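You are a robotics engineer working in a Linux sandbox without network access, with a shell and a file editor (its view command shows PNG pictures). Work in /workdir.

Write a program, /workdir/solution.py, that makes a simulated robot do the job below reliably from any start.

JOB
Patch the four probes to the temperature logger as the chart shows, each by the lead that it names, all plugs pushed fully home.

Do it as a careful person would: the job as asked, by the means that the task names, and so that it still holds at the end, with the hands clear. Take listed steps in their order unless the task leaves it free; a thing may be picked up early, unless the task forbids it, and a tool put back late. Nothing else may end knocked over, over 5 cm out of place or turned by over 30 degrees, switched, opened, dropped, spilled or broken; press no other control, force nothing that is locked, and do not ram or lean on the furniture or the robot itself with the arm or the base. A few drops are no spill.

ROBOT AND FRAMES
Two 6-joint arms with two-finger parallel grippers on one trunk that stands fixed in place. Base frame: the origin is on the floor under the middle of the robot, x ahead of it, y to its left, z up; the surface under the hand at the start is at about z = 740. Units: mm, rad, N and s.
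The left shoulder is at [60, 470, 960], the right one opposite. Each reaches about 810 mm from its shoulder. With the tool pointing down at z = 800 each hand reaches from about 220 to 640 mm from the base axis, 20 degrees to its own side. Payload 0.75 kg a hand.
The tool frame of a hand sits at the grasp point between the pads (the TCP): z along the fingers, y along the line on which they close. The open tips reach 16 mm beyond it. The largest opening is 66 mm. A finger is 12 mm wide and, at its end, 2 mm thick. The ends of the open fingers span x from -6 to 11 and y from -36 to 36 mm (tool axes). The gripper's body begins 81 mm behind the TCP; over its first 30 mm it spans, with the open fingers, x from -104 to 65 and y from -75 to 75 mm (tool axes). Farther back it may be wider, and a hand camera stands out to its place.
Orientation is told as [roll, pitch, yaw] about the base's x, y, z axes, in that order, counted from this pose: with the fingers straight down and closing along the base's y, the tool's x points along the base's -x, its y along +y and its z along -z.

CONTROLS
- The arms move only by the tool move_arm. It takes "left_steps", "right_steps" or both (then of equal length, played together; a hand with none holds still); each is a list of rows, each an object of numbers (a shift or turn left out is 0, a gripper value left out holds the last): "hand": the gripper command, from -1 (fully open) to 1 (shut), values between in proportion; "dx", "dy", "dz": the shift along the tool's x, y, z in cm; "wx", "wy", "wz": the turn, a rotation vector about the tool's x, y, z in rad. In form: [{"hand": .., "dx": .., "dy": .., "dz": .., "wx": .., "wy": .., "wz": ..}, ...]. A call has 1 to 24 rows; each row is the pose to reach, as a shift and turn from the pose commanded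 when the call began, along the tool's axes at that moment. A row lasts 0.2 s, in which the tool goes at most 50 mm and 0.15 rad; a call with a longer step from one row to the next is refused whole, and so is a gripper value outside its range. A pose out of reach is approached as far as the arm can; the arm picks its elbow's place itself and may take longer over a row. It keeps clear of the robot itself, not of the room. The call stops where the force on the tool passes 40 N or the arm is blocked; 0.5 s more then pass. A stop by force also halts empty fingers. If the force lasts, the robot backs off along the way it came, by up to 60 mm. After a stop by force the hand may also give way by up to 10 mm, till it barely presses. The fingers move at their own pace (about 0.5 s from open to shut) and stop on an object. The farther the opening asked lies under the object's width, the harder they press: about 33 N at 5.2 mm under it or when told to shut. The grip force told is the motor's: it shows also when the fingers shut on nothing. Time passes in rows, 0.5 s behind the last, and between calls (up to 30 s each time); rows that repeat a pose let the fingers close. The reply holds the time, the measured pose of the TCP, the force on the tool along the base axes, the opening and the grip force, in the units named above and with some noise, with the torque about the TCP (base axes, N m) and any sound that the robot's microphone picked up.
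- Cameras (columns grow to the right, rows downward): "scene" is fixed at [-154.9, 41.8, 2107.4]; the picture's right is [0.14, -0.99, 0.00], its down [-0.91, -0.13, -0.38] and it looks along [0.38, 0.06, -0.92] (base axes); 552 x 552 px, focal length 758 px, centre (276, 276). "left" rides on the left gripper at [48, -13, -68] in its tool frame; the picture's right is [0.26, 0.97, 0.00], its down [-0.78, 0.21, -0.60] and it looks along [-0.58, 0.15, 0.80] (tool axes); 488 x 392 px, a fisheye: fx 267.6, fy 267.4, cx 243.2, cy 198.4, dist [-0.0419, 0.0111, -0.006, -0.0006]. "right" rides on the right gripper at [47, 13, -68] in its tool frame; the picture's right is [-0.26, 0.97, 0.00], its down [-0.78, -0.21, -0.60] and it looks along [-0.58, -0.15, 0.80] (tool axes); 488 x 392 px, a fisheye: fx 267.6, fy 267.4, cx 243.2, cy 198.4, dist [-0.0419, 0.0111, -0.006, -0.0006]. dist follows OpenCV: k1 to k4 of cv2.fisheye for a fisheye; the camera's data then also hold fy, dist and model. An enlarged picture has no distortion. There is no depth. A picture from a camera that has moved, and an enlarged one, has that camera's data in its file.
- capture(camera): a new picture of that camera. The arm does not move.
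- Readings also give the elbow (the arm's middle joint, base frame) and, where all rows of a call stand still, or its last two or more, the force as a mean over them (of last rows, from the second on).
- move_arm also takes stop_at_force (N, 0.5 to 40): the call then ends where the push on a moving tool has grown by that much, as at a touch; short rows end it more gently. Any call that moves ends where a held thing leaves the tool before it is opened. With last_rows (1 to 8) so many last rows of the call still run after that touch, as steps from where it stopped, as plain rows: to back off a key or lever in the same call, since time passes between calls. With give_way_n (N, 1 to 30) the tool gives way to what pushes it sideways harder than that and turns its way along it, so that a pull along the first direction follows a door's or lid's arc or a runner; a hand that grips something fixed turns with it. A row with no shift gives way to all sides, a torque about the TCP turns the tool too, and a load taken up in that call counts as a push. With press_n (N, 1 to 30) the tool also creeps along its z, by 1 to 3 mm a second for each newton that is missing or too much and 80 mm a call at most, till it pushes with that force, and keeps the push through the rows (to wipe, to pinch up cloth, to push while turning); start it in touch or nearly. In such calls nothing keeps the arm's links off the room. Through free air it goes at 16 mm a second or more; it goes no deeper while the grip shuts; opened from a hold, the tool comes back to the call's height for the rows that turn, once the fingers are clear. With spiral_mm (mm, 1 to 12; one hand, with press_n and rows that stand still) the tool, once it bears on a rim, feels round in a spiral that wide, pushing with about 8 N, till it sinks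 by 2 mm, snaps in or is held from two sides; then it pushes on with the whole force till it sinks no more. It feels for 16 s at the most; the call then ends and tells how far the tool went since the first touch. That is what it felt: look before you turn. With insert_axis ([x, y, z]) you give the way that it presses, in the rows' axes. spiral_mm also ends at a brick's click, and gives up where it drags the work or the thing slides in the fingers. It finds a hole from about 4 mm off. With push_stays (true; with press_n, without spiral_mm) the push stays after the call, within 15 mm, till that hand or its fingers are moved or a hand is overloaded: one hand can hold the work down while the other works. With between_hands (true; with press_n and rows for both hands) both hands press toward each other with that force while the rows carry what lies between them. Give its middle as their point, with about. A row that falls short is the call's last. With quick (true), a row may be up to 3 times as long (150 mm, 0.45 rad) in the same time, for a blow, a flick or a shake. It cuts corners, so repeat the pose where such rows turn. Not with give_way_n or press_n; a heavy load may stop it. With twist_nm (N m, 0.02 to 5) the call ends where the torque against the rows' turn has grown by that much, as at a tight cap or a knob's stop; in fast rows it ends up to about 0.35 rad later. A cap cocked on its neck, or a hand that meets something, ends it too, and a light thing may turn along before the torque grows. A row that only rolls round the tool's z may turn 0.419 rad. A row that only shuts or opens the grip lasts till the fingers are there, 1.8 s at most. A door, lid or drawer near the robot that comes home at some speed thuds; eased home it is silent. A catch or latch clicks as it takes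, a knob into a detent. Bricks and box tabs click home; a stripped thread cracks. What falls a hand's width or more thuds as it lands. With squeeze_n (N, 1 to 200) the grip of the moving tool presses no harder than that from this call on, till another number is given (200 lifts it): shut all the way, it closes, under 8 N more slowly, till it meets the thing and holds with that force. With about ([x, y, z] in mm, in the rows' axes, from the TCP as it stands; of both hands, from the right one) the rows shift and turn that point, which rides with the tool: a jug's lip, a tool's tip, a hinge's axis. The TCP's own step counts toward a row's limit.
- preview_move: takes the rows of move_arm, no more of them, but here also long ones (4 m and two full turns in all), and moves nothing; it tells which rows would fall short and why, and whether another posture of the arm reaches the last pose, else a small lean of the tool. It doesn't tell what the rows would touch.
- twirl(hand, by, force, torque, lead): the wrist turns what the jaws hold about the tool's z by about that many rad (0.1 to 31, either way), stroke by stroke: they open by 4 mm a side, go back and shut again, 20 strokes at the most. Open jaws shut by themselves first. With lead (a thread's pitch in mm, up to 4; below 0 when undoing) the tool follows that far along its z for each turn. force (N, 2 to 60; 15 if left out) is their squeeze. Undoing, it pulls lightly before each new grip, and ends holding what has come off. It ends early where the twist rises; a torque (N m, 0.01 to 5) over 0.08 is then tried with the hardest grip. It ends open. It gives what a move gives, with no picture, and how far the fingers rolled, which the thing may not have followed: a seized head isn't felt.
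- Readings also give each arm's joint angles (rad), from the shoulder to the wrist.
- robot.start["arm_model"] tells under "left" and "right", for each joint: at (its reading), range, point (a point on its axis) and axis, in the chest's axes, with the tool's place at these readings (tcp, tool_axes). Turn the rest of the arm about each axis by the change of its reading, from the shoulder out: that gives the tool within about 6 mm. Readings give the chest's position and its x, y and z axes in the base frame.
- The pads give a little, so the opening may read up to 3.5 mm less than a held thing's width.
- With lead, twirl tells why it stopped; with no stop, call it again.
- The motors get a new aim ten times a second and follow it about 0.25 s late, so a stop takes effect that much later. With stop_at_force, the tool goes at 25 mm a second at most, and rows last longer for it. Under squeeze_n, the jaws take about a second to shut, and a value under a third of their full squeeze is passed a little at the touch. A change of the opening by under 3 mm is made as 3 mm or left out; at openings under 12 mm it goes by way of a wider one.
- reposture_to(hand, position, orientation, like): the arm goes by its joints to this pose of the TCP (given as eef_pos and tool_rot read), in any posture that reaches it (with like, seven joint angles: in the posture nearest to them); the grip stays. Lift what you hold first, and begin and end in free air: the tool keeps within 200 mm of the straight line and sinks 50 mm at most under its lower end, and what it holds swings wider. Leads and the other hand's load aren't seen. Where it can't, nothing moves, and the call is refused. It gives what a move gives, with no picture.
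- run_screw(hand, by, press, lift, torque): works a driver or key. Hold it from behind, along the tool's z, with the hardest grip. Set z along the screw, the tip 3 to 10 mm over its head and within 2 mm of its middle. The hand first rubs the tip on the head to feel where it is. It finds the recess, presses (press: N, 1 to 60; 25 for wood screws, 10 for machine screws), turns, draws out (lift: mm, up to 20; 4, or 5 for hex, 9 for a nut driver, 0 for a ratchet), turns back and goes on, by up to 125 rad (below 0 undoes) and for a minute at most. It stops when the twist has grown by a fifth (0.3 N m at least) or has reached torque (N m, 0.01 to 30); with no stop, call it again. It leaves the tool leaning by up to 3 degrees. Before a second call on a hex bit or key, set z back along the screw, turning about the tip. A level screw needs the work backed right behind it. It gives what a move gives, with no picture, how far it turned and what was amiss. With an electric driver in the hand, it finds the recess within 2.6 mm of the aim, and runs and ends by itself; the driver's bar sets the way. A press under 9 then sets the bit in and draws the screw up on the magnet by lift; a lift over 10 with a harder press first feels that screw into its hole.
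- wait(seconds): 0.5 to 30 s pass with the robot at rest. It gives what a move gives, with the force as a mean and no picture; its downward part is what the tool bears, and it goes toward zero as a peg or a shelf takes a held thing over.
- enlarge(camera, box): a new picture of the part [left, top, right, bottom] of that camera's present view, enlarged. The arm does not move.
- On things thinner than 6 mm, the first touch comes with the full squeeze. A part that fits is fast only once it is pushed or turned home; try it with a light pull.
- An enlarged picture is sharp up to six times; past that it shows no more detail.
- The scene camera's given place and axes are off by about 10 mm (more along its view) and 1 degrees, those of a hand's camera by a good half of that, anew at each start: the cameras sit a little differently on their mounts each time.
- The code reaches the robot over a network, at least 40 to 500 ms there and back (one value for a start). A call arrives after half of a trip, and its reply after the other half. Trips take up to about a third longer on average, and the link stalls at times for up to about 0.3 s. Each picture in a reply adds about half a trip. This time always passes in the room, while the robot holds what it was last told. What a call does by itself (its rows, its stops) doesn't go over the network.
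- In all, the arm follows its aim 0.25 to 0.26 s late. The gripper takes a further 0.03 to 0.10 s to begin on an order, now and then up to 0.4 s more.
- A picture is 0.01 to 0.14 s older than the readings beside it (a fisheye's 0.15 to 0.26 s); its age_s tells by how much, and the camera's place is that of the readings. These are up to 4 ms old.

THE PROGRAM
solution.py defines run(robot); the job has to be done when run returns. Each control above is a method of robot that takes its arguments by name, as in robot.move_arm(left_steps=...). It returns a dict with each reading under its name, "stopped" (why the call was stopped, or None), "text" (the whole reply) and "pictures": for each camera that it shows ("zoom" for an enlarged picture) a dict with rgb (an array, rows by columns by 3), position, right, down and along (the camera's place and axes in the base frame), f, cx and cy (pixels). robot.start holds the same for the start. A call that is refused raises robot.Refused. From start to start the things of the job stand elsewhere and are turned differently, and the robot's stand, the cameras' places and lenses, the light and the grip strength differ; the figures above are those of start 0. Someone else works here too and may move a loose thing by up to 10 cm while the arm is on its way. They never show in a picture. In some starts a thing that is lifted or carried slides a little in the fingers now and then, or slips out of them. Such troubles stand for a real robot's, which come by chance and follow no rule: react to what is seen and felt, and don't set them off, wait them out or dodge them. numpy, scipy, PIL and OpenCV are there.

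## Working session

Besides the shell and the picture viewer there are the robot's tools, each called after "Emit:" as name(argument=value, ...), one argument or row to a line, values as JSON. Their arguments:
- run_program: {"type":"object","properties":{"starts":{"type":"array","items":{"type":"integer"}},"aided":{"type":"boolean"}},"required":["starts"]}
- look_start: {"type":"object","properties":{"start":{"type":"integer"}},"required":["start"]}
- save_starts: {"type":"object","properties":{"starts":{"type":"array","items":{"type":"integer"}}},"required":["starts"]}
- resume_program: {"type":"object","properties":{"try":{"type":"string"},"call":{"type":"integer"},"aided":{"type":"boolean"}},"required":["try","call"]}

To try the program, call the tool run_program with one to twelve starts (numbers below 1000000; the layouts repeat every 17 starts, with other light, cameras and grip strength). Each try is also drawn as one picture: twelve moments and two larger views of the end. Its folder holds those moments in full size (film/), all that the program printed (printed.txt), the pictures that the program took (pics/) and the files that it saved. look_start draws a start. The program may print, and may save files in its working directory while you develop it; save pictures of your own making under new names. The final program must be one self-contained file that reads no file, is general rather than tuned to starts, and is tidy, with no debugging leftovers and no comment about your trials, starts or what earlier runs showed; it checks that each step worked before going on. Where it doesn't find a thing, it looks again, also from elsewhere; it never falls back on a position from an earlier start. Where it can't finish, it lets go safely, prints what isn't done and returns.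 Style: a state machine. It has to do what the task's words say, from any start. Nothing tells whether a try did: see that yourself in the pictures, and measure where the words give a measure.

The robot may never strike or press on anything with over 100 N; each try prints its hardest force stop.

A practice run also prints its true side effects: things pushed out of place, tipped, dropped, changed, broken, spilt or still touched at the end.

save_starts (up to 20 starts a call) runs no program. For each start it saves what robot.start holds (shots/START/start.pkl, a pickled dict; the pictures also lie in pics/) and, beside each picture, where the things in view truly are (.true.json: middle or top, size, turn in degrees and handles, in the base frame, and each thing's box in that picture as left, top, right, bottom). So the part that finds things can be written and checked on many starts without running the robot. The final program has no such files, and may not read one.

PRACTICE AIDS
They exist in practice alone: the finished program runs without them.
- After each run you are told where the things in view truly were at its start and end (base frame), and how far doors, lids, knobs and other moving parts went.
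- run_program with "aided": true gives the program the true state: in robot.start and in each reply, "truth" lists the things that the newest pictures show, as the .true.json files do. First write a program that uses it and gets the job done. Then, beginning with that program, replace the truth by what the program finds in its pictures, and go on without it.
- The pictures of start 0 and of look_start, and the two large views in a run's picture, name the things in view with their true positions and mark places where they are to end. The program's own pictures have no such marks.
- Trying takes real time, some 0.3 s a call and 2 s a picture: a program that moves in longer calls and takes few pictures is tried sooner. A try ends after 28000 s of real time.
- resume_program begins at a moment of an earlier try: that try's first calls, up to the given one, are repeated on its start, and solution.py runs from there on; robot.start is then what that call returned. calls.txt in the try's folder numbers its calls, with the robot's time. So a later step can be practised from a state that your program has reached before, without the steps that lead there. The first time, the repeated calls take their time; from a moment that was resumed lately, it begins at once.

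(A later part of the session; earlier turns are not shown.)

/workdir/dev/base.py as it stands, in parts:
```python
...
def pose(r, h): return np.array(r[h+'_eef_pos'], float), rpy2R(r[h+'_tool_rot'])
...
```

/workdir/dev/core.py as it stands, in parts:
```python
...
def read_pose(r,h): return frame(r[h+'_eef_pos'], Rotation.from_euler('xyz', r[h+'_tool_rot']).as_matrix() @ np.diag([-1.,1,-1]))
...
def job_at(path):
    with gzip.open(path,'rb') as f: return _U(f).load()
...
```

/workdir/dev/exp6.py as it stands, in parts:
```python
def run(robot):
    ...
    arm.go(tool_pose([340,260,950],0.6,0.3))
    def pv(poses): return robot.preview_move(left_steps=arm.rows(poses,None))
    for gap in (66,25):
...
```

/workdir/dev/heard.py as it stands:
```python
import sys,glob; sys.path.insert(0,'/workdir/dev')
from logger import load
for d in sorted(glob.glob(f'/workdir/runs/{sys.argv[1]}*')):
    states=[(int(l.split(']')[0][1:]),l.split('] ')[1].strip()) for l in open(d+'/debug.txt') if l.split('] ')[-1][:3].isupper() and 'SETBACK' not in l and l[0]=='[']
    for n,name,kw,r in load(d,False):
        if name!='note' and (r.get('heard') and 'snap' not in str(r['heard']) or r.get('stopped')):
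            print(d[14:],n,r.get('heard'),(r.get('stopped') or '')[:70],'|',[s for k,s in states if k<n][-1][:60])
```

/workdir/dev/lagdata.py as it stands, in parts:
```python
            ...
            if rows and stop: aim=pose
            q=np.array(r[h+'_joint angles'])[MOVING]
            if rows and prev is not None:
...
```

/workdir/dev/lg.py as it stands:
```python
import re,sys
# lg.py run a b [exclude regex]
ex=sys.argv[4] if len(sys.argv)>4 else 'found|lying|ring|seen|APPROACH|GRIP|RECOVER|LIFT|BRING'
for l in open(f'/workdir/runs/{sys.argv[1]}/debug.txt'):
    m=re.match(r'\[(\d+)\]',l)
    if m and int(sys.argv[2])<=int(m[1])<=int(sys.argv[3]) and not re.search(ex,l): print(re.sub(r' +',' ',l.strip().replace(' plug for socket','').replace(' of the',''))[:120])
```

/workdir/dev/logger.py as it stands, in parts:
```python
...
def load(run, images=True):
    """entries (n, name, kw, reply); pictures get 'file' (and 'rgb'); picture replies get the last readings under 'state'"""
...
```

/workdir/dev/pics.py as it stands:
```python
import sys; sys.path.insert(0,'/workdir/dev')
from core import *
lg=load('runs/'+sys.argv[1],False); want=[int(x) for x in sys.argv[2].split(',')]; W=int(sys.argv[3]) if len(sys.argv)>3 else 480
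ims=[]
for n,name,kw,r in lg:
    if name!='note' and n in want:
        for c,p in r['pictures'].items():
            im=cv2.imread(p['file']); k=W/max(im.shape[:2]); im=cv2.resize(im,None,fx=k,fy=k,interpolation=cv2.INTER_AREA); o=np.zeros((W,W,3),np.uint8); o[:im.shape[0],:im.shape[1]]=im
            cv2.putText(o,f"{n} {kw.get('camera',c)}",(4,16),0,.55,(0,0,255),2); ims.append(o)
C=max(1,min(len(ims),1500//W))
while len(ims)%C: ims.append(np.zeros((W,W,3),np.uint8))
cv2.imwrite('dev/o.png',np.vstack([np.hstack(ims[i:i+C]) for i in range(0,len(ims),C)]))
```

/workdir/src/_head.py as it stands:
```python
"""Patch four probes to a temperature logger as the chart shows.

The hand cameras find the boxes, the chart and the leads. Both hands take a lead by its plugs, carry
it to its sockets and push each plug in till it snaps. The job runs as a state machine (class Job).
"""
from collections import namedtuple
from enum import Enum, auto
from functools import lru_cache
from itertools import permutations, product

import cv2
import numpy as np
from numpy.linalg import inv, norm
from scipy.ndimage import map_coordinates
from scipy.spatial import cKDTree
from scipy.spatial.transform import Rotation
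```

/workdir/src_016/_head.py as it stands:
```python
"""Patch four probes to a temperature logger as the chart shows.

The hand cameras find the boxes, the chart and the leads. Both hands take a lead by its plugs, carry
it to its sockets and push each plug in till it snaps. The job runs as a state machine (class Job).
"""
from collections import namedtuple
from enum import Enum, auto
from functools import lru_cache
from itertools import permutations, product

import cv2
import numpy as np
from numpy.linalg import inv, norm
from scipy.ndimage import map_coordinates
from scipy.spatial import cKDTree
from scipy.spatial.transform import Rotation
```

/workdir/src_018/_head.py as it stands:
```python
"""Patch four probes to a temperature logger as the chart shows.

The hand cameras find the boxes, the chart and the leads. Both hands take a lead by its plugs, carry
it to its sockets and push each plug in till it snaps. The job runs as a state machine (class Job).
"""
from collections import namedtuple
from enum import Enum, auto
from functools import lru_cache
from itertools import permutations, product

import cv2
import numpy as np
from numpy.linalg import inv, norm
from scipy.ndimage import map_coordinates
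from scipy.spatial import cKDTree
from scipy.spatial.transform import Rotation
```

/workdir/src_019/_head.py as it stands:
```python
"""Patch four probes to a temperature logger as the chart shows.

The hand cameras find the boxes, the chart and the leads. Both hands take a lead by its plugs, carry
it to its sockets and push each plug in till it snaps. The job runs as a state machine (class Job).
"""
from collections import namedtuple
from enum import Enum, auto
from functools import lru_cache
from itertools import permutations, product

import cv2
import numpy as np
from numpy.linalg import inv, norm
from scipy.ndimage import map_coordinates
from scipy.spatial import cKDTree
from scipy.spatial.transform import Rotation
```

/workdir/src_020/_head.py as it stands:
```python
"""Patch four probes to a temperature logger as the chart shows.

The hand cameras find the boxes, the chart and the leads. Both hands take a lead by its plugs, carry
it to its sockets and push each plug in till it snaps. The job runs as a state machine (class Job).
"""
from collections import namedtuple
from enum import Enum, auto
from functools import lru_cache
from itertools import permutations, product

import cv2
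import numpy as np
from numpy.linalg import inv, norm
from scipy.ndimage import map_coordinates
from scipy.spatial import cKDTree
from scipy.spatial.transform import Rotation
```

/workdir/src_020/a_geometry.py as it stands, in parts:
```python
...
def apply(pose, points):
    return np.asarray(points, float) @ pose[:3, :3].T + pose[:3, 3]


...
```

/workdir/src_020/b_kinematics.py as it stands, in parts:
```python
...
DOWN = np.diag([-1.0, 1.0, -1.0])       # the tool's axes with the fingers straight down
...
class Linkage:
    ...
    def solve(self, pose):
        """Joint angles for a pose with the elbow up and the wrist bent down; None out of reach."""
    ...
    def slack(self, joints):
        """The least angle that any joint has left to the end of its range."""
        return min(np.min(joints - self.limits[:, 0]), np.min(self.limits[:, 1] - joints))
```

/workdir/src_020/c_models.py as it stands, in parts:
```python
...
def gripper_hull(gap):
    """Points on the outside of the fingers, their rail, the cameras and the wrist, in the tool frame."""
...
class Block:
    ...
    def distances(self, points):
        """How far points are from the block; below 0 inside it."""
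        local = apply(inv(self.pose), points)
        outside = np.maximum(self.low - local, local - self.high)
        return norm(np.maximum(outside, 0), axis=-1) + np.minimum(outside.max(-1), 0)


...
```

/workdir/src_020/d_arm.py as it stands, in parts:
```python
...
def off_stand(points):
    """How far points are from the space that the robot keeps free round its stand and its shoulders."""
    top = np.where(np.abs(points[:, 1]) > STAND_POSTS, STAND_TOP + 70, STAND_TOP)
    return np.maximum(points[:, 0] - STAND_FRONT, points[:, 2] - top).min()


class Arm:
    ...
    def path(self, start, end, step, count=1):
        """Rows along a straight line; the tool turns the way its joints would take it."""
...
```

```bash
cd /workdir && python3 dev/lg.py 020_start0 205 252 'found|lying|ring|RECOVER|seen|ranks' | cut -c1-170; python3 dev/pics.py 020_start0 233,236,237,239,240,243,246,249 370
```

```text
[205] APPROACH None
[208] grip [-2.5 0.2 0.7] [-14.3 -22.9 -22.9] 25.2 17.43 12.04
[209] GRIP the blue 3 probe box
[213] off [ 0.3 1.2 -16.5]
[215] off [ 0.3 -1.9 -16.5]
[217] off [ -0. 0.4 -14.3]
[218] pre [ 1.8 0.1 -3.6] [-6.5 3.5 5.3]
[220] at [ 2. -0.5 -1.3] [-7.6 1.6 7.7]
[221] gap 15.5
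[222] slid 12.9 [ 7.4 -1.8 2.7]
[223] held [-3.7 0.6 20.6] [-4.1 -1.4 18.5] 0.07 12.9
[223] APPROACH the blue 3 probe box
[226] grip [-2.5 0. -3.9] [ -0. 0. -22.9] 25.0 0.0 138.49
[227] GRIP the blue 4 logger
[231] off [ 2.7 1.2 -16.7]
[232] at [ 1.4 0.7 -3.8] [ 1.2 4.6 10.4]
[233] gap 12.9
[234] held [-6.3 -0.2 14.5] [-2.3 6.5 15.7] -0.04 12.9
[234] LIFT the blue 4 logger
[235] BRING the blue 4 logger
[236] held [-4.1 0.6 21.2] [-4.7 -1.9 17.9] 0.07 12.9
[237] held [-6.5 -0.2 14.8] [-2.5 6.4 15.5] -0.02 12.9
[238] SETBACK a move was stopped (stopped in row 11 (right hand): the arm was blocked (hand on something outside); the c
[238] LIFT None
[238] BRING None
[239] held [-4. 0.6 20.9] [-4.5 -1.7 18. ] 0.03 12.9
[240] held [-6.6 -0.3 14.8] [-2.6 6.3 15.3] -0.02 12.9
[241] SETBACK a move was stopped (stopped in row 7 (right hand): the arm was blocked (hand on something outside); the co
[241] LIFT None
[241] BRING None
[242] held [-3.9 0.5 20.7] [-4.4 -1.5 18.4] 0.03 12.9
[243] held [-6.4 -0.3 14.6] [-2.4 6.5 15.7] -0.01 12.9
[244] SETBACK a move was stopped (stopped in row 6 (right hand): the arm was blocked (hand on something outside); the co
[244] LIFT None
[244] BRING None
[245] held [-4.1 0.6 21. ] [-4.6 -1.8 18. ] 0.05 12.9
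[246] held [-6.4 -0.3 14.5] [-2.3 6.5 15.9] -0.0 12.9
[247] ALIGN the blue 4 logger
[248] SETBACK a move was stopped (stopped in row 4 (right hand): the force on the tool passed its limit at 44 N (the rea
[248] LIFT None
[248] BRING None
[249] held [-3.9 0.6 20.8] [-4.4 -1.6 18.2] 0.03 12.9
[250] held [-6.3 -0.3 14.5] [-2.2 6.5 15.8] -0.0 12.9
[250] LAY_DOWN the blue 4 logger
[252] laid [ 389.1 -194.3 749.7] [1.7 1.5 2.8]
```

View /workdir/dev/o.png

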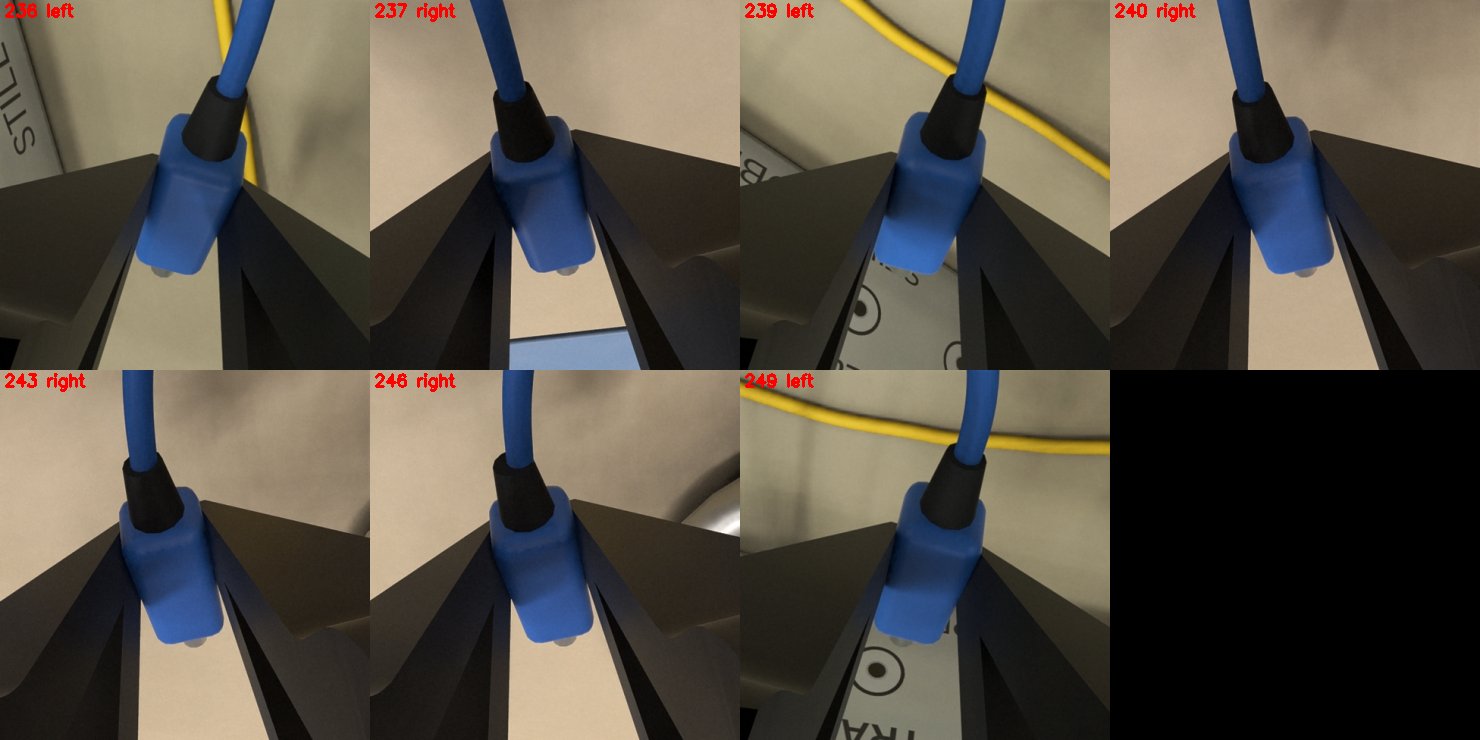

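```bash
cd /workdir && cat > dev/t31.py <<'E'
import sys; sys.path.insert(0,'/workdir/dev')
from core import *
import os
lg=load('runs/020_start0',False)
job=job_at(sorted(glob.glob('runs/020_start0/states/235_*'))[0]); arm=job.right
print([b.pose[:3,3] for b in arm.boxes.values()])
for n,name,kw,r in lg:
    if name=='move_arm' and 233<=n<=252 and 'right_steps' in kw:
        P=read_pose(r,'right'); h=apply(P,gripper_hull(13)); d=arm.boxes[False].distances(h); i=d.argmin()
        print(n,P[:3,3],Rotation.from_matrix(P[:3,:3]@DOWN).as_euler('ZXY'),round(d.min(),1),gripper_hull(13)[i],h[i],r['right_ft_force'],r['stopped'] and r['stopped'][:20])
E
python3 dev/t31.py; sed -n 1,60p dev/logger.py
```

```text
[array([492.311,   4.412, 800.897]), array([487.542, 282.891, 788.706])]
233 [ 439.2 -232.4  758. ] [-1.602  0.009 -0.403] 26.2 [  32.   36. -165.] [ 476.845 -139.383  897.555] [2.5, 4.2, 9.0] None
235 [ 434.2 -222.1  805.8] [-1.615 -0.024 -0.435] 28.4 [ 65.  25. -85.] [ 464.523 -128.575  854.877] [0.7, 0.3, -4.3] None
238 [ 462.8 -210.6  815.1] [-0.797 -0.09  -0.284] 6.7 [ 32.  75. -81.] [ 483.353 -115.859  876.839] [-3.9, -3.5, -0.1] stopped in row 11 (r
241 [ 483.1 -214.7  815.4] [-0.524 -0.079 -0.28 ] 12.8 [ 32.  75. -81.] [ 477.19  -118.678  878.288] [-4.2, -2.6, 0.8] stopped in row 7 (ri
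244 [ 461.9 -160.8  823.1] [-0.23  -0.045 -0.291] 13.9 [-26.   32.5 -48. ] [ 480.692 -129.39   875.028] [-4.1, 0.7, -1.0] stopped in row 6 (ri
247 [ 474.7 -162.4  823.6] [-0.191 -0.042 -0.311] 10.1 [-26.   32.5 -56. ] [ 488.828 -129.449  883.457] [-9.7, -16.6, -3.0] None
248 [ 478.  -165.3  812.8] [-0.2   -0.048 -0.304] 6.8 [-25.  75. -81.] [493.27  -87.832 893.896] [-0.8, -1.4, -0.6] stopped in row 4 (ri
251 [ 392.2 -184.6  786.8] [-1.392  0.023 -0.265] 36.0 [ 32.  75. -81.] [ 455.109 -120.262  858.306] [1.1, 0.9, 3.2] None
252 [ 387.  -188.5  758.4] [-1.394  0.009 -0.274] 41.8 [  32.   75. -108.] [ 449.426 -116.333  854.358] [1.7, 1.5, 2.8] None
import pickle, cv2, numpy as np, glob
class Logged:
    """dev-only wrapper: records every call and reply"""
    def __init__(self, robot):
        self._r = robot; self.Refused = robot.Refused; self.start = robot.start
        self.f = open('log.pkl', 'wb'); self.n = 0; self._dump('start', {}, robot.start)
    def _dump(self, name, kw, r):
        r = dict(r); r['pictures'] = {c: {k: v for k, v in p.items() if k != 'rgb'} for c, p in r.get('pictures', {}).items()}
        pickle.dump((self.n, name, kw, r), self.f); self.f.flush()
    def note(self, tag, data):
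        pickle.dump((self.n, 'note', tag, data), self.f); self.f.flush()
    def __getattr__(self, name):
        fn = getattr(self._r, name)
        def call(**kw):
            r = fn(**kw); self.n += 1; self._dump(name, kw, r); return r
        return call
def load(run, images=True):
    """entries (n, name, kw, reply); pictures get 'file' (and 'rgb'); picture replies get the last readings under 'state'"""
    if not run.startswith('/') and not run.startswith('runs'): run = glob.glob(f'/workdir/runs/{run}_*')[0]
    out = []
    with open(f'{run}/log.pkl', 'rb') as f:
        while True:
            try: out.append(pickle.load(f))
            except (EOFError, pickle.UnpicklingError): break
    files = sorted(glob.glob(f'{run}/pics/*.png'), key=lambda s: int(s.split('/')[-1].split('_')[0]))
    state = None
    for n, name, kw, r in out:
        if name == 'note': continue
        if 'left_eef_pos' in r: state = r
        else: r['state'] = state
        for c, p in r['pictures'].items():
            k = next((i for i, f in enumerate(files) if f.endswith(f'_{c}.png')), None)
            if k is None: continue
            p['file'] = files.pop(k)
            if images: p['rgb'] = cv2.imread(p['file'])[:, :, ::-1].copy()
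    return out
def rgb(p):
    if 'rgb' not in p: return dict(p, rgb=cv2.imread(p['file'])[:, :, ::-1].copy())
    return p
```

```bash
cd /workdir && python3 dev/heard.py 020 | cut -c1-150; python3 dev/lg.py 020_start16 414 535 'found|lying|ring|RECOVER|seen|ranks|off|press|tip' | cut -c1-120 | head -60; python3 dev/pics.py 020_start16 411,413,428,441,469,471,475,489,496,502,510,512 370
```

```text
020_start0 238 None stopped in row 11 (right hand): the arm was blocked (hand on something | BRING the blue plug for socket 4 of the logger
020_start0 241 None stopped in row 7 (right hand): the arm was blocked (hand on something  | BRING None
020_start0 244 None stopped in row 6 (right hand): the arm was blocked (hand on something  | BRING None
020_start0 248 None stopped in row 4 (right hand): the force on the tool passed its limit  | ALIGN the blue plug for socket 4 of the logger
020_start0 552 None stopped in row 9 (right hand): the arm was blocked; the commanded pose | PUSH the blue plug for socket 4 of the logger
020_start0 556 pop  | RECOVER the blue plug for socket 4 of the logger
020_start11 518 None stopped in row 8 (right hand): the arm was blocked; the commanded pose | PUSH the yellow plug for socket 3 of the logger
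020_start11 522 pop  | RECOVER the yellow plug for socket 3 of the logger
020_start13 346 None stopped in row 1 (right hand): the force on the tool passed its limit  | DRAG the blue plug for socket 4 of the logger
020_start13 349 thud, thud  | DRAG the blue plug for socket 4 of the logger
020_start13 1096 pop  | RECOVER the yellow plug for socket 1 of the probe box
020_start16 247 pop  | LAY_DOWN the blue plug for socket 3 of the probe box
020_start2 221 None stopped in row 1 (right hand): the force on the tool passed its limit  | GRIP the red plug for socket 1 of the logger
020_start2 301 None stopped in row 8 (right hand): the arm was blocked (hand on something  | PUSH the red plug for socket 1 of the logger
[414] APPROACH None
[417] grip [-2.5 -0.3 -2.9] [ -0. -5.7 -22.9] 25.7 0.42 113.02
[418] GRIP the yellow 1 probe box
[423] at [ 0.2 -0.4 -2.4] [-0.5 -2.1 11.3]
[424] gap 12.9
[425] held [-5.6 0.7 15.7] [-2.6 4.1 18.5] 0.04 12.9
[425] APPROACH the yellow 1 probe box
[428] grip [-2.5 -0.4 -1.9] [ -0. -11.5 -22.9] 26.39 1.08 184.6
[429] GRIP the yellow 3 logger
[434] pre [-0.1 -1.2 -3.7] [5.2 6. 7.8]
[436] at [-0.4 -0.5 -2.7] [3.1 2.5 8.9]
[437] gap 12.9
[438] held [-4.6 -0.4 15.9] [-1.1 3.9 18.8] -0.02 12.9
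[438] LIFT the yellow 3 logger
[439] BRING the yellow 3 logger
[440] held [-5.8 0.6 16. ] [-2.9 3.9 18.3] 0.04 12.7
[441] held [-4.9 -0.6 16.9] [-1.9 3.1 15.2] -0.02 12.7
[441] crossed
[441] LAY_DOWN the yellow 3 logger
[443] laid [ 309.1 -117.1 747.2] [ 4.3 7.1 -4.6]
[446] LIFT None
[446] BRING None
[447] held [-5.3 0.4 15.3] [-2.2 4.3 18.9] 0.01 12.7
[448] ALIGN the yellow 1 probe box
[450] held [-5.1 0.4 15.4] [-2.4 4.1 13.5] 0.0 12.7
[452] held [-5.2 0.4 15.7] [-2.7 3.9 13.1] 0.01 12.7
[454] held [-5.3 0.4 15.7] [-2.7 3.9 13. ] 0.01 12.7
[456] held [-5.2 0.4 15.6] [-2.6 4. 13.1] 0.01 12.7
[458] held [-5.2 0.4 15.6] [-2.7 3.9 13. ] 0.01 12.7
[458] PUSH the yellow 1 probe box
[464] held [-5.1 0.5 15.7] [-2.5 3.8 13.7] 0.01 12.7
[464] bias left [-2.8 0.7 3.5]
[464] RELEASE the yellow 1 probe box
[467] BRING None
[467] SURVEY None
[472] APPROACH None
[475] grip [-6.5 -0.5 -2.6] [ -0. -11.5 -15.5] 26.39 2.86 186.88
[478] GRIP the yellow 3 logger
[483] pre [-0.2 0.1 -4.6] [4.7 0.9 8.4]
[485] at [ 0.1 -0. -3.7] [ 2.2 -0.5 10.3]
[486] gap 12.9
[487] held [-8.7 -0.6 16.6] [-5.6 4.2 13.5] 0.01 12.9
[487] LIFT the yellow 3 logger
[488] BRING the yellow 3 logger
[489] held [-9. -0.6 16.8] [-5.9 4.1 13.7] 0.01 12.9
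[489] crossed
[489] LAY_DOWN the yellow 3 logger
[491] laid [ 309.1 -118.4 747. ] [ 4.6 7.7 -2.5]
[494] LIFT None
[494] BRING None
[494] SURVEY None
[499] APPROACH None
[502] grip [-2.5 -0.4 -1.9] [ -0. -11.5 -22.9] 26.39 1.08 195.5
[503] GRIP the yellow 3 logger
[508] pre [-0.1 -0.3 -4.5] [2.9 2.1 4.3]
[510] at [-0.8 -0.6 -3. ] [-1.3 -3.6 7.4]
[511] gap 12.9
[512] held [-5. -0.4 16.9] [-1.7 3.2 21.2] -0.01 12.9
[512] LIFT the yellow 3 logger
[513] BRING the yellow 3 logger
```

View /workdir/dev/o.png

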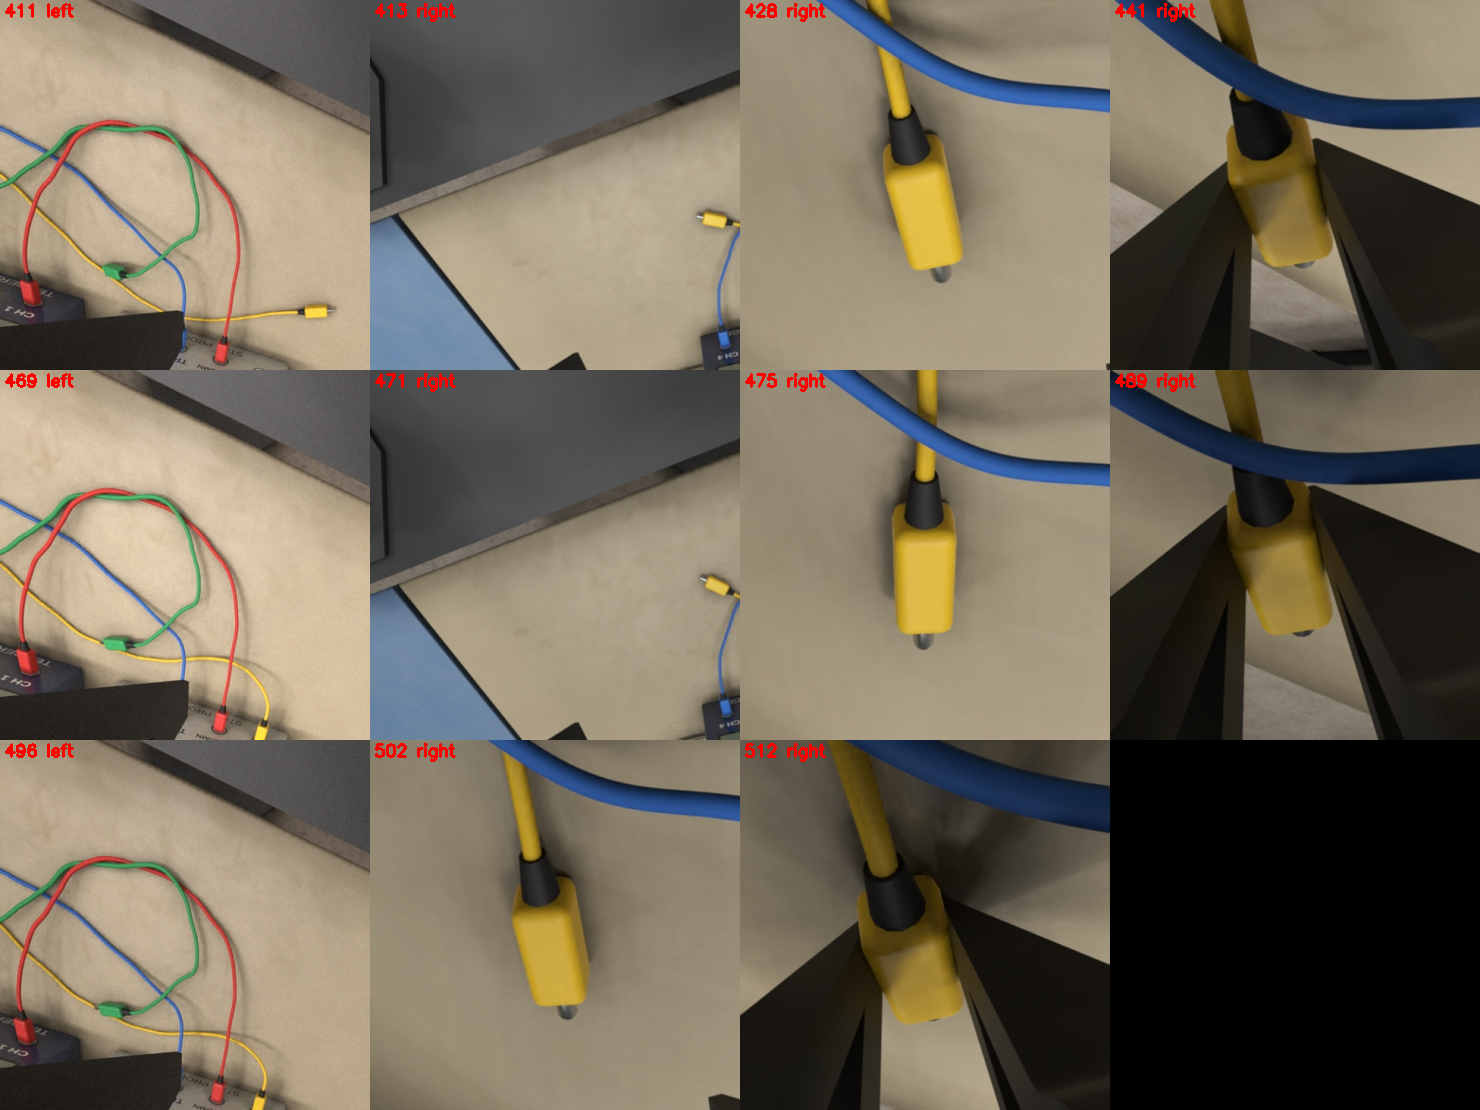

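```bash
cd /workdir && python3 dev/lg.py 020_start16 228 256 'found|lying|ring|RECOVER|seen|off|press|tip' | cut -c1-120 | head -60; python3 dev/pics.py 020_start16 117,141,143,232,234,237,238,246,253,255 370; python3 - <<'E'
import sys; sys.path.insert(0,'/workdir/dev')
from core import *
for n,name,kw,r in load('runs/020_start16',False):
    if name=='move_arm' and 243<=n<=250: print(n,[ (h,r[h+'_eef_pos'],r[h+'_tool_rot'],r[h+'_ft_force'],len(kw[h+'_steps'])) for h in ('left','right') if h+'_steps' in kw],r.get('heard'))
E
```

```text
[230] BRING None
[230] SURVEY None
[235] ranks [('y', (0, True, 1, np.int64(1))), ('b', (0, True, 1, np.int64(1)))]
[235] APPROACH None
[238] grip [-2.5 0. -0.2] [ -0. 0. -22.9] 25.0 4.85 123.71
[239] GRIP the blue 3 probe box
[244] at [-0.6 -3.7 -4.5] [ 0.5 -1.9 2.7]
[245] gap 12.9
[246] held [-8.5 0.1 22.9] [-7.4 -0.9 20.4] -0.01 12.9
[246] crossed
[246] LAY_DOWN the blue 3 probe box
[248] laid [310. 111.5 746.6] [ 4.1 -7.9 0.4]
[251] LIFT None
[251] BRING None
[251] SURVEY None
[256] ranks [('y', (0, True, 0, np.int64(0))), ('b', (0, True, 1, np.int64(1)))]
[256] APPROACH None
244 [('left', [361.0, 155.9, 761.5], [-0.004, -0.389, 1.778], [0.5, -1.9, 2.7], 5)] None
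245 [('left', [361.4, 156.3, 761.3], [-0.006, -0.389, 1.78], [0.5, -0.7, 5.6], 2)] None
247 [('left', [310.1, 96.3, 768.5], [-0.005, -0.368, 1.421], [1.2, -2.2, -1.8], 8)] pop
248 [('left', [307.6, 99.1, 762.6], [0.002, -0.363, 1.414], [4.1, -7.9, 0.4], 3)] None
249 [('left', [306.7, 99.8, 761.6], [0.009, -0.362, 1.417], [2.5, -5.4, -1.7], 2)] None
250 [('left', [306.3, 93.4, 792.6], [0.014, -0.38, 1.424], [0.3, 1.1, -4.9], 4)] None
```

View /workdir/dev/o.png

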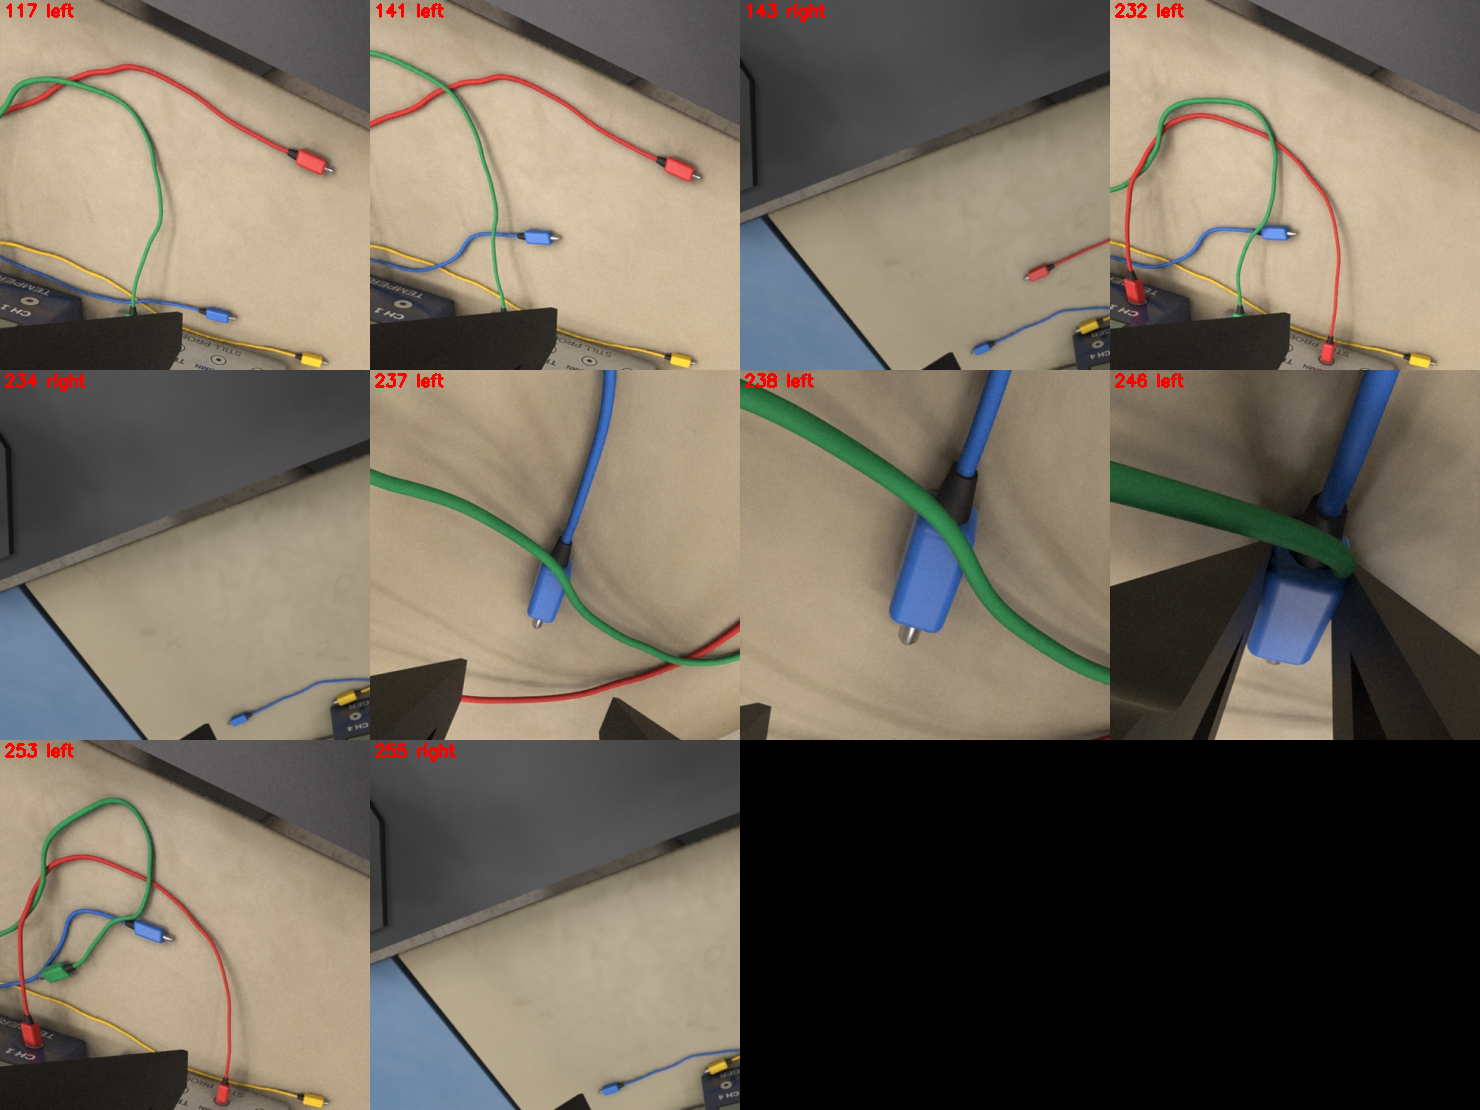

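```bash
cd /workdir && python3 dev/pics.py 020_start13 320,325,330,335,338,354 370; python3 - <<'E'
import sys; sys.path.insert(0,'/workdir/dev')
from core import *
for n,name,kw,r in load('runs/020_start13',False):
    if name=='move_arm' and 336<=n<=352: print(n,[ (h,r[h+'_eef_pos'],r[h+'_tool_rot'],r[h+'_finger_gap'],r[h+'_ft_force'],len(kw[h+'_steps'])) for h in ('left','right') if h+'_steps' in kw],r.get('heard'))
    if name=='enlarge' and n in (335,338,354): print([ (t.get('name'),t.get('middle')) for t in r.get('truth',[])] if isinstance(r.get('truth'),list) else r.get('truth'))
E
```

```text
[('yellow lead', None), ('yellow plug', None), ('yellow plug', None), ('red lead', None), ('red plug', None), ('red plug', None), ('blue lead', None), ('blue plug', None), ('blue plug', None), ('green lead', None), ('green plug', None), ('green plug', None)]
337 [('right', [407.9, -358.8, 825.0], [0.012, -0.133, -1.27], 33.6, [0.3, 1.1, 2.6], 15)] None
[('yellow lead', None), ('yellow plug', None), ('yellow plug', None), ('red lead', None), ('red plug', None), ('red plug', None), ('blue lead', None), ('blue plug', None), ('blue plug', None), ('green lead', None), ('green plug', None), ('green plug', None), ('long roller', None), ('long roller', None)]
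339 [('right', [399.0, -365.5, 784.3], [0.018, -0.129, -1.23], 24.0, [0.2, 1.7, 2.1], 3)] None
340 [('right', [395.1, -371.9, 769.6], [0.0, -0.152, -1.231], 24.0, [2.0, -0.8, 3.1], 4)] None
341 [('right', [394.6, -372.3, 765.8], [0.0, -0.152, -1.236], 24.0, [0.8, -0.2, 1.5], 2)] None
342 [('right', [394.6, -371.5, 763.5], [0.0, -0.149, -1.22], 24.0, [-0.5, 0.2, 2.0], 2)] None
343 [('right', [395.3, -371.6, 759.1], [0.003, -0.15, -1.22], 24.0, [2.1, 0.1, 2.1], 2)] None
344 [('right', [395.5, -372.0, 758.4], [0.007, -0.152, -1.232], 24.0, [-0.3, -1.2, 7.4], 2)] None
345 [('right', [395.9, -372.0, 758.3], [0.009, -0.153, -1.232], 24.4, [-3.5, -1.3, 17.9], 2)] None
346 [('right', [389.2, -373.9, 758.2], [-0.012, -0.153, -1.234], 2.4, [-1.2, 1.9, 4.2], 2)] None
347 [('right', [280.0, -312.2, 776.7], [-0.002, -0.154, -1.232], 2.0, [0.9, -0.1, 2.8], 13)] None
348 [('right', [279.3, -312.3, 776.0], [0.0, -0.159, -1.236], 27.2, [-0.6, -1.7, 1.2], 2)] None
349 [('right', [272.1, -310.3, 809.7], [-0.023, -0.169, -1.234], 27.2, [-1.1, -1.8, -4.3], 4)] thud, thud
350 [('right', [339.1, -66.0, 1130.1], [-0.003, -0.136, -0.007], 27.2, [0.0, -0.1, 1.5], 15)] None
351 [('left', [330.4, 422.2, 1130.7], [0.002, -0.113, 0.0], 65.6, [-5.0, 0.3, -4.0], 3), ('right', [338.6, -65.7, 1126.9], [-0.016, -0.127, -0.002], 66.0, [-5.5, -7.4, -4.2], 3)] None
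[('yellow lead', None), ('yellow plug', None), ('yellow plug', None), ('red lead', None), ('red plug', None), ('red plug', None), ('blue lead', None), ('blue plug', None), ('blue plug', None), ('green lead', None), ('green plug', None), ('green plug', None)]
```

View /workdir/dev/o.png

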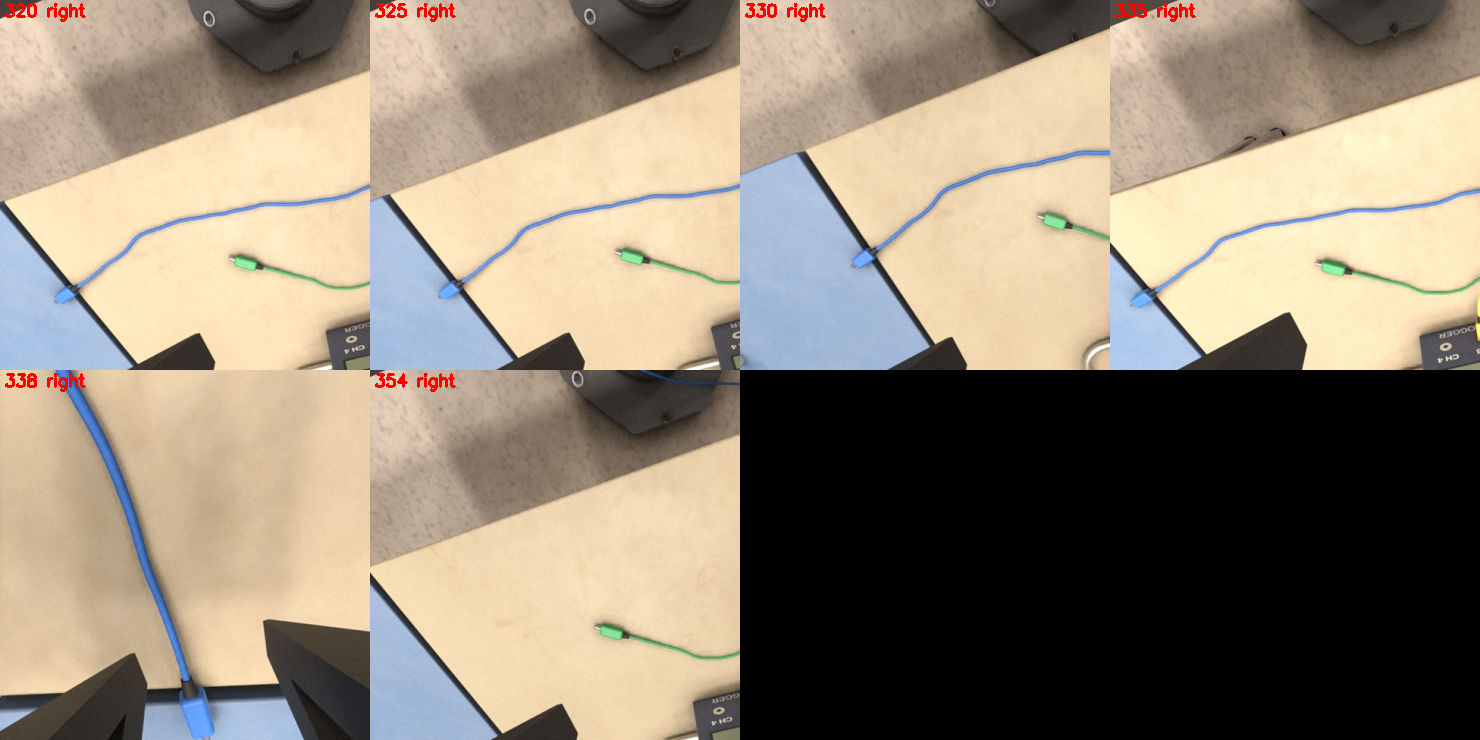

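```bash
cd /workdir && grep -h "SETBACK" runs/01[2-9]*/debug.txt runs/020*/debug.txt | sed -E 's/^\[[0-9]+\] //; s/the (red|blue|green|yellow) plug for socket . of the (probe box|logger)/P/; s/row [0-9]+//; s/(left|right) hand//; s/at [0-9]+ N//' | cut -c1-90 | sort | uniq -c | sort -rn; grep -c "slipped\|no longer" runs/01[2-9]*/debug.txt runs/020*/debug.txt | grep -v ":0"; python3 dev/lg.py 020_start2 46 66 'found|ring|RECOVER|seen|press|tip' | head -30;  python3 dev/lg.py 020_start2 138 224 'found|ring|RECOVER|seen|press|tip|lying|ranks' | head -70
```

```text
     42 SETBACK a pose is out of reach
     42 SETBACK P did not go home
     30 SETBACK the cord of P is nowhere to be gripped
     23 SETBACK the fingers did not close on P alone
     17 SETBACK P is no longer where it was
     17 SETBACK P does not line up with its socket
      4 SETBACK the socket of P is not to be seen
      4 SETBACK a move was stopped (stopped in  (): the force on the tool passed its limit  (the r
      4 SETBACK P has slipped out
      3 SETBACK a move was stopped (stopped in  (): the arm was blocked (hand on something outside
      3 SETBACK a move was stopped (a pose is out of reach)
      1 SETBACK the right camera does not show the fingers clearly
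      1 SETBACK P is not to be made out in the fingers
runs/013_start3/debug.txt:4
runs/016_start0/debug.txt:1
runs/016_start11/debug.txt:1
runs/018_start0/debug.txt:2
runs/018_start13/debug.txt:2
runs/018_start5/debug.txt:1
runs/019_start13/debug.txt:10
[46] ranks [('y', (0, True, 0, np.int64(2))), ('r', (0, True, 0, np.int64(1))), ('b', (0, True, 1, np.int64(2))), ('g', 
[46] APPROACH None
[49] lying [466.7 216. 751.3] [-0.3 -3. 73.6]
[49] grip [-2.5 0.7 1.4] [ -0. -28.6 -22.9] 28.36 4.5 31.28
[50] GRIP the blue 3 probe box
[51] lying [462.6 216.9 749.7] [ 0.8 -3.3 73.4]
[54] lying [461. 216.2 749.6] [ 1.3 -2.9 73.1]
[54] off [ 3.8 0.5 -17.6]
[55] pre [ 0.7 1.1 -5.2] [-8. 4.2 8.9]
[57] at [ 1.1 0.5 -2.6] [-10.3 5.2 12.5]
[58] gap 15.5
[58] SETBACK a pose is out of reach
[61] LIFT None
[61] BRING None
[61] SURVEY None
[66] ranks [('y', (0, True, 0, np.int64(2))), ('r', (0, True, 0, np.int64(1))), ('b', (0, True, 1, np.int64(2))), ('g', 
[66] APPROACH None
[138] APPROACH None
[141] grip [-2.5 0.4 -1.9] [ -0. 11.5 -22.9] 26.39 1.08 261.55
[142] GRIP the red 2 probe box
[146] off [ -2.1 -1.8 -18.8]
[147] pre [-1.1 -1.5 -4.3] [ 2.3 -2.2 8.4]
[149] SETBACK a move was stopped (a pose is out of reach)
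[152] LIFT None
[152] BRING None
[152] SURVEY None
[157] APPROACH None
[160] grip [-2.5 0.4 -1.9] [ -0. 11.5 -22.9] 26.39 1.38 259.21
[161] GRIP the red 2 probe box
[165] off [ -1.1 -1.3 -15.4]
[166] pre [-0.6 -2.5 -5. ] [ 1.3 -0.9 6.6]
[168] SETBACK a move was stopped (a pose is out of reach)
[171] LIFT None
[171] BRING None
[171] SURVEY None
[176] APPROACH None
[179] grip [-2.5 0.4 -1.9] [ -0. 11.5 -22.9] 26.39 1.47 256.22
[180] GRIP the red 2 probe box
[184] off [ -3. -3.5 -19.3]
[186] off [ -2.4 -1.2 -15.2]
[187] pre [-1. -0.2 -4.1] [ 1.5 -1.2 9.1]
[189] SETBACK a move was stopped (a pose is out of reach)
[192] LIFT None
[192] BRING None
[192] SURVEY None
[197] APPROACH None
[200] grip [-2.5 0.4 -1.9] [ -0. 11.5 -22.9] 26.39 1.99 256.28
[201] GRIP the red 2 probe box
[205] off [ -0.9 -2. -17.8]
[206] pre [-1.3 -0.2 -3.8] [ 1.9 -3.2 8.7]
[208] at [-1.5 -0.7 -2.4] [ 1.6 -2.5 13.9]
[209] gap 12.8
[210] slid 12.8 [-7.7 4.2 8.4]
[211] held [-2.5 0.6 14.8] [-0.3 3.7 19.3] 0.03 12.8
[211] APPROACH the red 2 probe box
[214] grip [-2.5 0. -3.9] [ -0. 0. -22.9] 25.0 0.0 216.21
[215] GRIP the red 1 logger
[219] off [ 1.1 0.7 -18.2]
[220] at [ 2.6 0.3 -2.7] [-1.3 0.8 12.8]
[221] gap 12.8
[222] held [-5.5 -0.5 15.8] [-3.3 3.8 21.9] -0.04 12.8
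[222] LIFT the red 1 logger
[223] BRING the red 1 logger
[224] held [-2.5 0.6 14.7] [-0.3 3.8 19.3] -0.0 12.8
```

```bash
cd /workdir && python3 - <<'E'
import sys; sys.path.insert(0,'/workdir/dev')
from core import *
job=job_at(sorted(glob.glob('runs/020_start2/states/142_*'))[0]); arm=job.left
for n,name,kw,r in load('runs/020_start2',False):
    if name=='move_arm' and (147<=n<=149 or n in (57,58,168,189,208,221)):
        h='left' if 'left_steps' in kw else 'right'; a=getattr(job,h); P=read_pose(r,h); j=a.linkage.solve(P)
        print(n,r[h+'_eef_pos'],r[h+'_tool_rot'],r[h+'_joint angles'],'slack',round(a.linkage.slack(j),3),'stand',round(off_stand(apply(P,gripper_hull(13))),1)); print('   ',r['text'][:330].replace('\n',' '))
print(arm.linkage.limits)
E
grep -h "slipped" runs/01[2-9]*/debug.txt /dev/null; grep -l slipped runs/0*/debug.txt
```

```text
57 [449.0, 208.7, 765.4] [-0.541, -0.338, 1.473] [0.831, 0.654, 0.0, 1.813, -1.004, 0.719, 3.005] slack 0.049 stand 129.9
    t: 80.4 left_eef_pos: [449.0, 208.7, 765.4] left_tool_rot: [-0.541, -0.338, 1.473] left_ft_force: [-10.3, 5.2, 12.5] left_torque: [0.07, 0.28, 0.02] left_finger_gap: 21.0 left_grasp_force: 1.8 left_joint angles: [0.831, 0.654, 0.0, 1.813, -1.004, 0.719, 3.005] left_elbow: [214.9, 300.0, 1162.0] right_eef_pos: [230.0, -164.3, 112
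58 [452.4, 207.8, 766.2] [-0.552, -0.342, 1.473] [0.829, 0.66, 0.0, 1.808, -1.021, 0.721, 3.012] slack 0.043 stand 131.6
    t: 81.7 left_eef_pos: [452.4, 207.8, 766.2] left_tool_rot: [-0.552, -0.342, 1.473] left_ft_force: [-5.7, 1.3, 9.3] left_mean force: [-7.65, 3.55, 10.36] left_torque: [0.14, 0.12, 0.1] left_finger_gap: 15.5 left_grasp_force: 33.4 left_joint angles: [0.829, 0.66, 0.0, 1.808, -1.021, 0.721, 3.012] left_elbow: [216.2, 299.9, 1161.0]
147 [236.4, 247.0, 761.3] [0.222, -0.389, 1.521] [0.944, 0.522, 0.0, 2.026, -0.07, 1.035, 2.559] slack 0.498 stand -0.1
    t: 212.2 left_eef_pos: [236.4, 247.0, 761.3] left_tool_rot: [0.222, -0.389, 1.521] left_ft_force: [2.3, -2.2, 8.4] left_torque: [0.04, 0.01, 0.07] left_finger_gap: 26.7 left_grasp_force: 0.1 left_joint angles: [0.944, 0.522, 0.0, 2.026, -0.07, 1.035, 2.559] left_elbow: [178.1, 306.8, 1190.1] right_eef_pos: [229.0, -164.4, 1129.2
148 [235.4, 247.7, 760.2] [0.22, -0.396, 1.519] [0.949, 0.527, 0.0, 2.026, -0.075, 1.037, 2.564] slack 0.491 stand -1.5
    t: 213.5 left_eef_pos: [235.4, 247.7, 760.2] left_tool_rot: [0.22, -0.396, 1.519] left_ft_force: [2.6, -3.7, 6.9] left_mean force: [1.55, -1.45, 6.36] left_torque: [0.01, 0.05, -0.05] left_finger_gap: 17.4 left_grasp_force: 0.1 left_joint angles: [0.949, 0.527, 0.0, 2.026, -0.075, 1.037, 2.564] left_elbow: [177.8, 306.0, 1188.9]
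149 [235.4, 247.7, 760.2] [0.22, -0.396, 1.519] [0.949, 0.527, 0.0, 2.026, -0.075, 1.035, 2.564] slack 0.491 stand -1.5
    t: 214.4 left_eef_pos: [235.4, 247.7, 760.2] left_tool_rot: [0.22, -0.396, 1.519] left_ft_force: [1.4, -2.5, 6.6] left_torque: [-0.06, 0.08, 0.0] left_finger_gap: 17.4 left_grasp_force: 0.0 left_joint angles: [0.949, 0.527, 0.0, 2.026, -0.075, 1.035, 2.564] left_elbow: [177.8, 306.0, 1190.1] left hand out of reach, approached as
168 [238.7, 246.3, 760.2] [0.218, -0.396, 1.483] [0.953, 0.529, 0.0, 2.018, -0.093, 1.037, 2.543] slack 0.512 stand -0.6
    t: 240.6 left_eef_pos: [238.7, 246.3, 760.2] left_tool_rot: [0.218, -0.396, 1.483] left_ft_force: [1.3, -1.1, 6.6] left_torque: [0.01, -0.06, 0.08] left_finger_gap: 17.8 left_grasp_force: 0.1 left_joint angles: [0.953, 0.529, 0.0, 2.018, -0.093, 1.037, 2.543] left_elbow: [178.0, 305.0, 1188.9] left hand out of reach, approached 
189 [239.7, 247.0, 760.6] [0.22, -0.389, 1.435] [0.958, 0.525, 0.0, 2.023, -0.108, 1.03, 2.512] slack 0.544 stand -1.3
    t: 268.1 left_eef_pos: [239.7, 247.0, 760.6] left_tool_rot: [0.22, -0.389, 1.435] left_ft_force: [1.0, -2.7, 8.0] left_torque: [-0.02, -0.04, 0.14] left_finger_gap: 17.6 left_grasp_force: 0.0 left_joint angles: [0.958, 0.525, 0.0, 2.023, -0.108, 1.03, 2.512] left_elbow: [176.1, 305.1, 1190.0] left hand out of reach, approached a
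208 [240.6, 247.8, 760.3] [0.222, -0.384, 1.443] [0.949, 0.525, 0.0, 2.025, -0.101, 1.028, 2.508] slack 0.548 stand -0.6
    t: 294.4 left_eef_pos: [240.6, 247.8, 760.3] left_tool_rot: [0.222, -0.384, 1.443] left_ft_force: [1.6, -2.5, 13.9] left_torque: [0.04, -0.03, 0.02] left_finger_gap: 17.8 left_grasp_force: 0.0 left_joint angles: [0.949, 0.525, 0.0, 2.025, -0.101, 1.028, 2.508] left_elbow: [176.9, 306.0, 1189.9] right_eef_pos: [228.9, -164.4, 112
221 [285.9, -276.4, 758.7] [-0.005, -0.408, -1.471] [0.894, 0.485, 0.0, 2.105, -0.361, 0.887, 2.642] slack 0.412 stand 26.6
    t: 310.8 left_eef_pos: [252.8, 249.3, 760.0] left_tool_rot: [0.239, -0.393, 1.442] left_ft_force: [-1.5, 1.8, 1.9] left_mean force: [-4.86, 0.44, 8.22] left_torque: [-0.08, -0.09, 0.03] left_finger_gap: 12.8 left_grasp_force: 32.4 left_joint angles: [0.916, 0.546, 0.0, 1.986, -0.108, 1.058, 2.48] left_elbow: [185.9, 306.0, 1184.
[[-3.054  3.054]
 [-1.815  1.222]
 [ 0.035  3.107]
 [-3.054  3.054]
 [-1.833  2.199]
 [-3.054  3.054]]
[110] SETBACK the blue plug for socket 3 of the probe box has slipped out
[571] SETBACK the yellow plug for socket 3 of the logger has slipped out
[178] SETBACK the blue plug for socket 3 of the probe box has slipped out
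[222] SETBACK the blue plug for socket 3 of the probe box has slipped out
runs/016_start0/debug.txt
runs/016_start11/debug.txt
runs/018_start0/debug.txt
```

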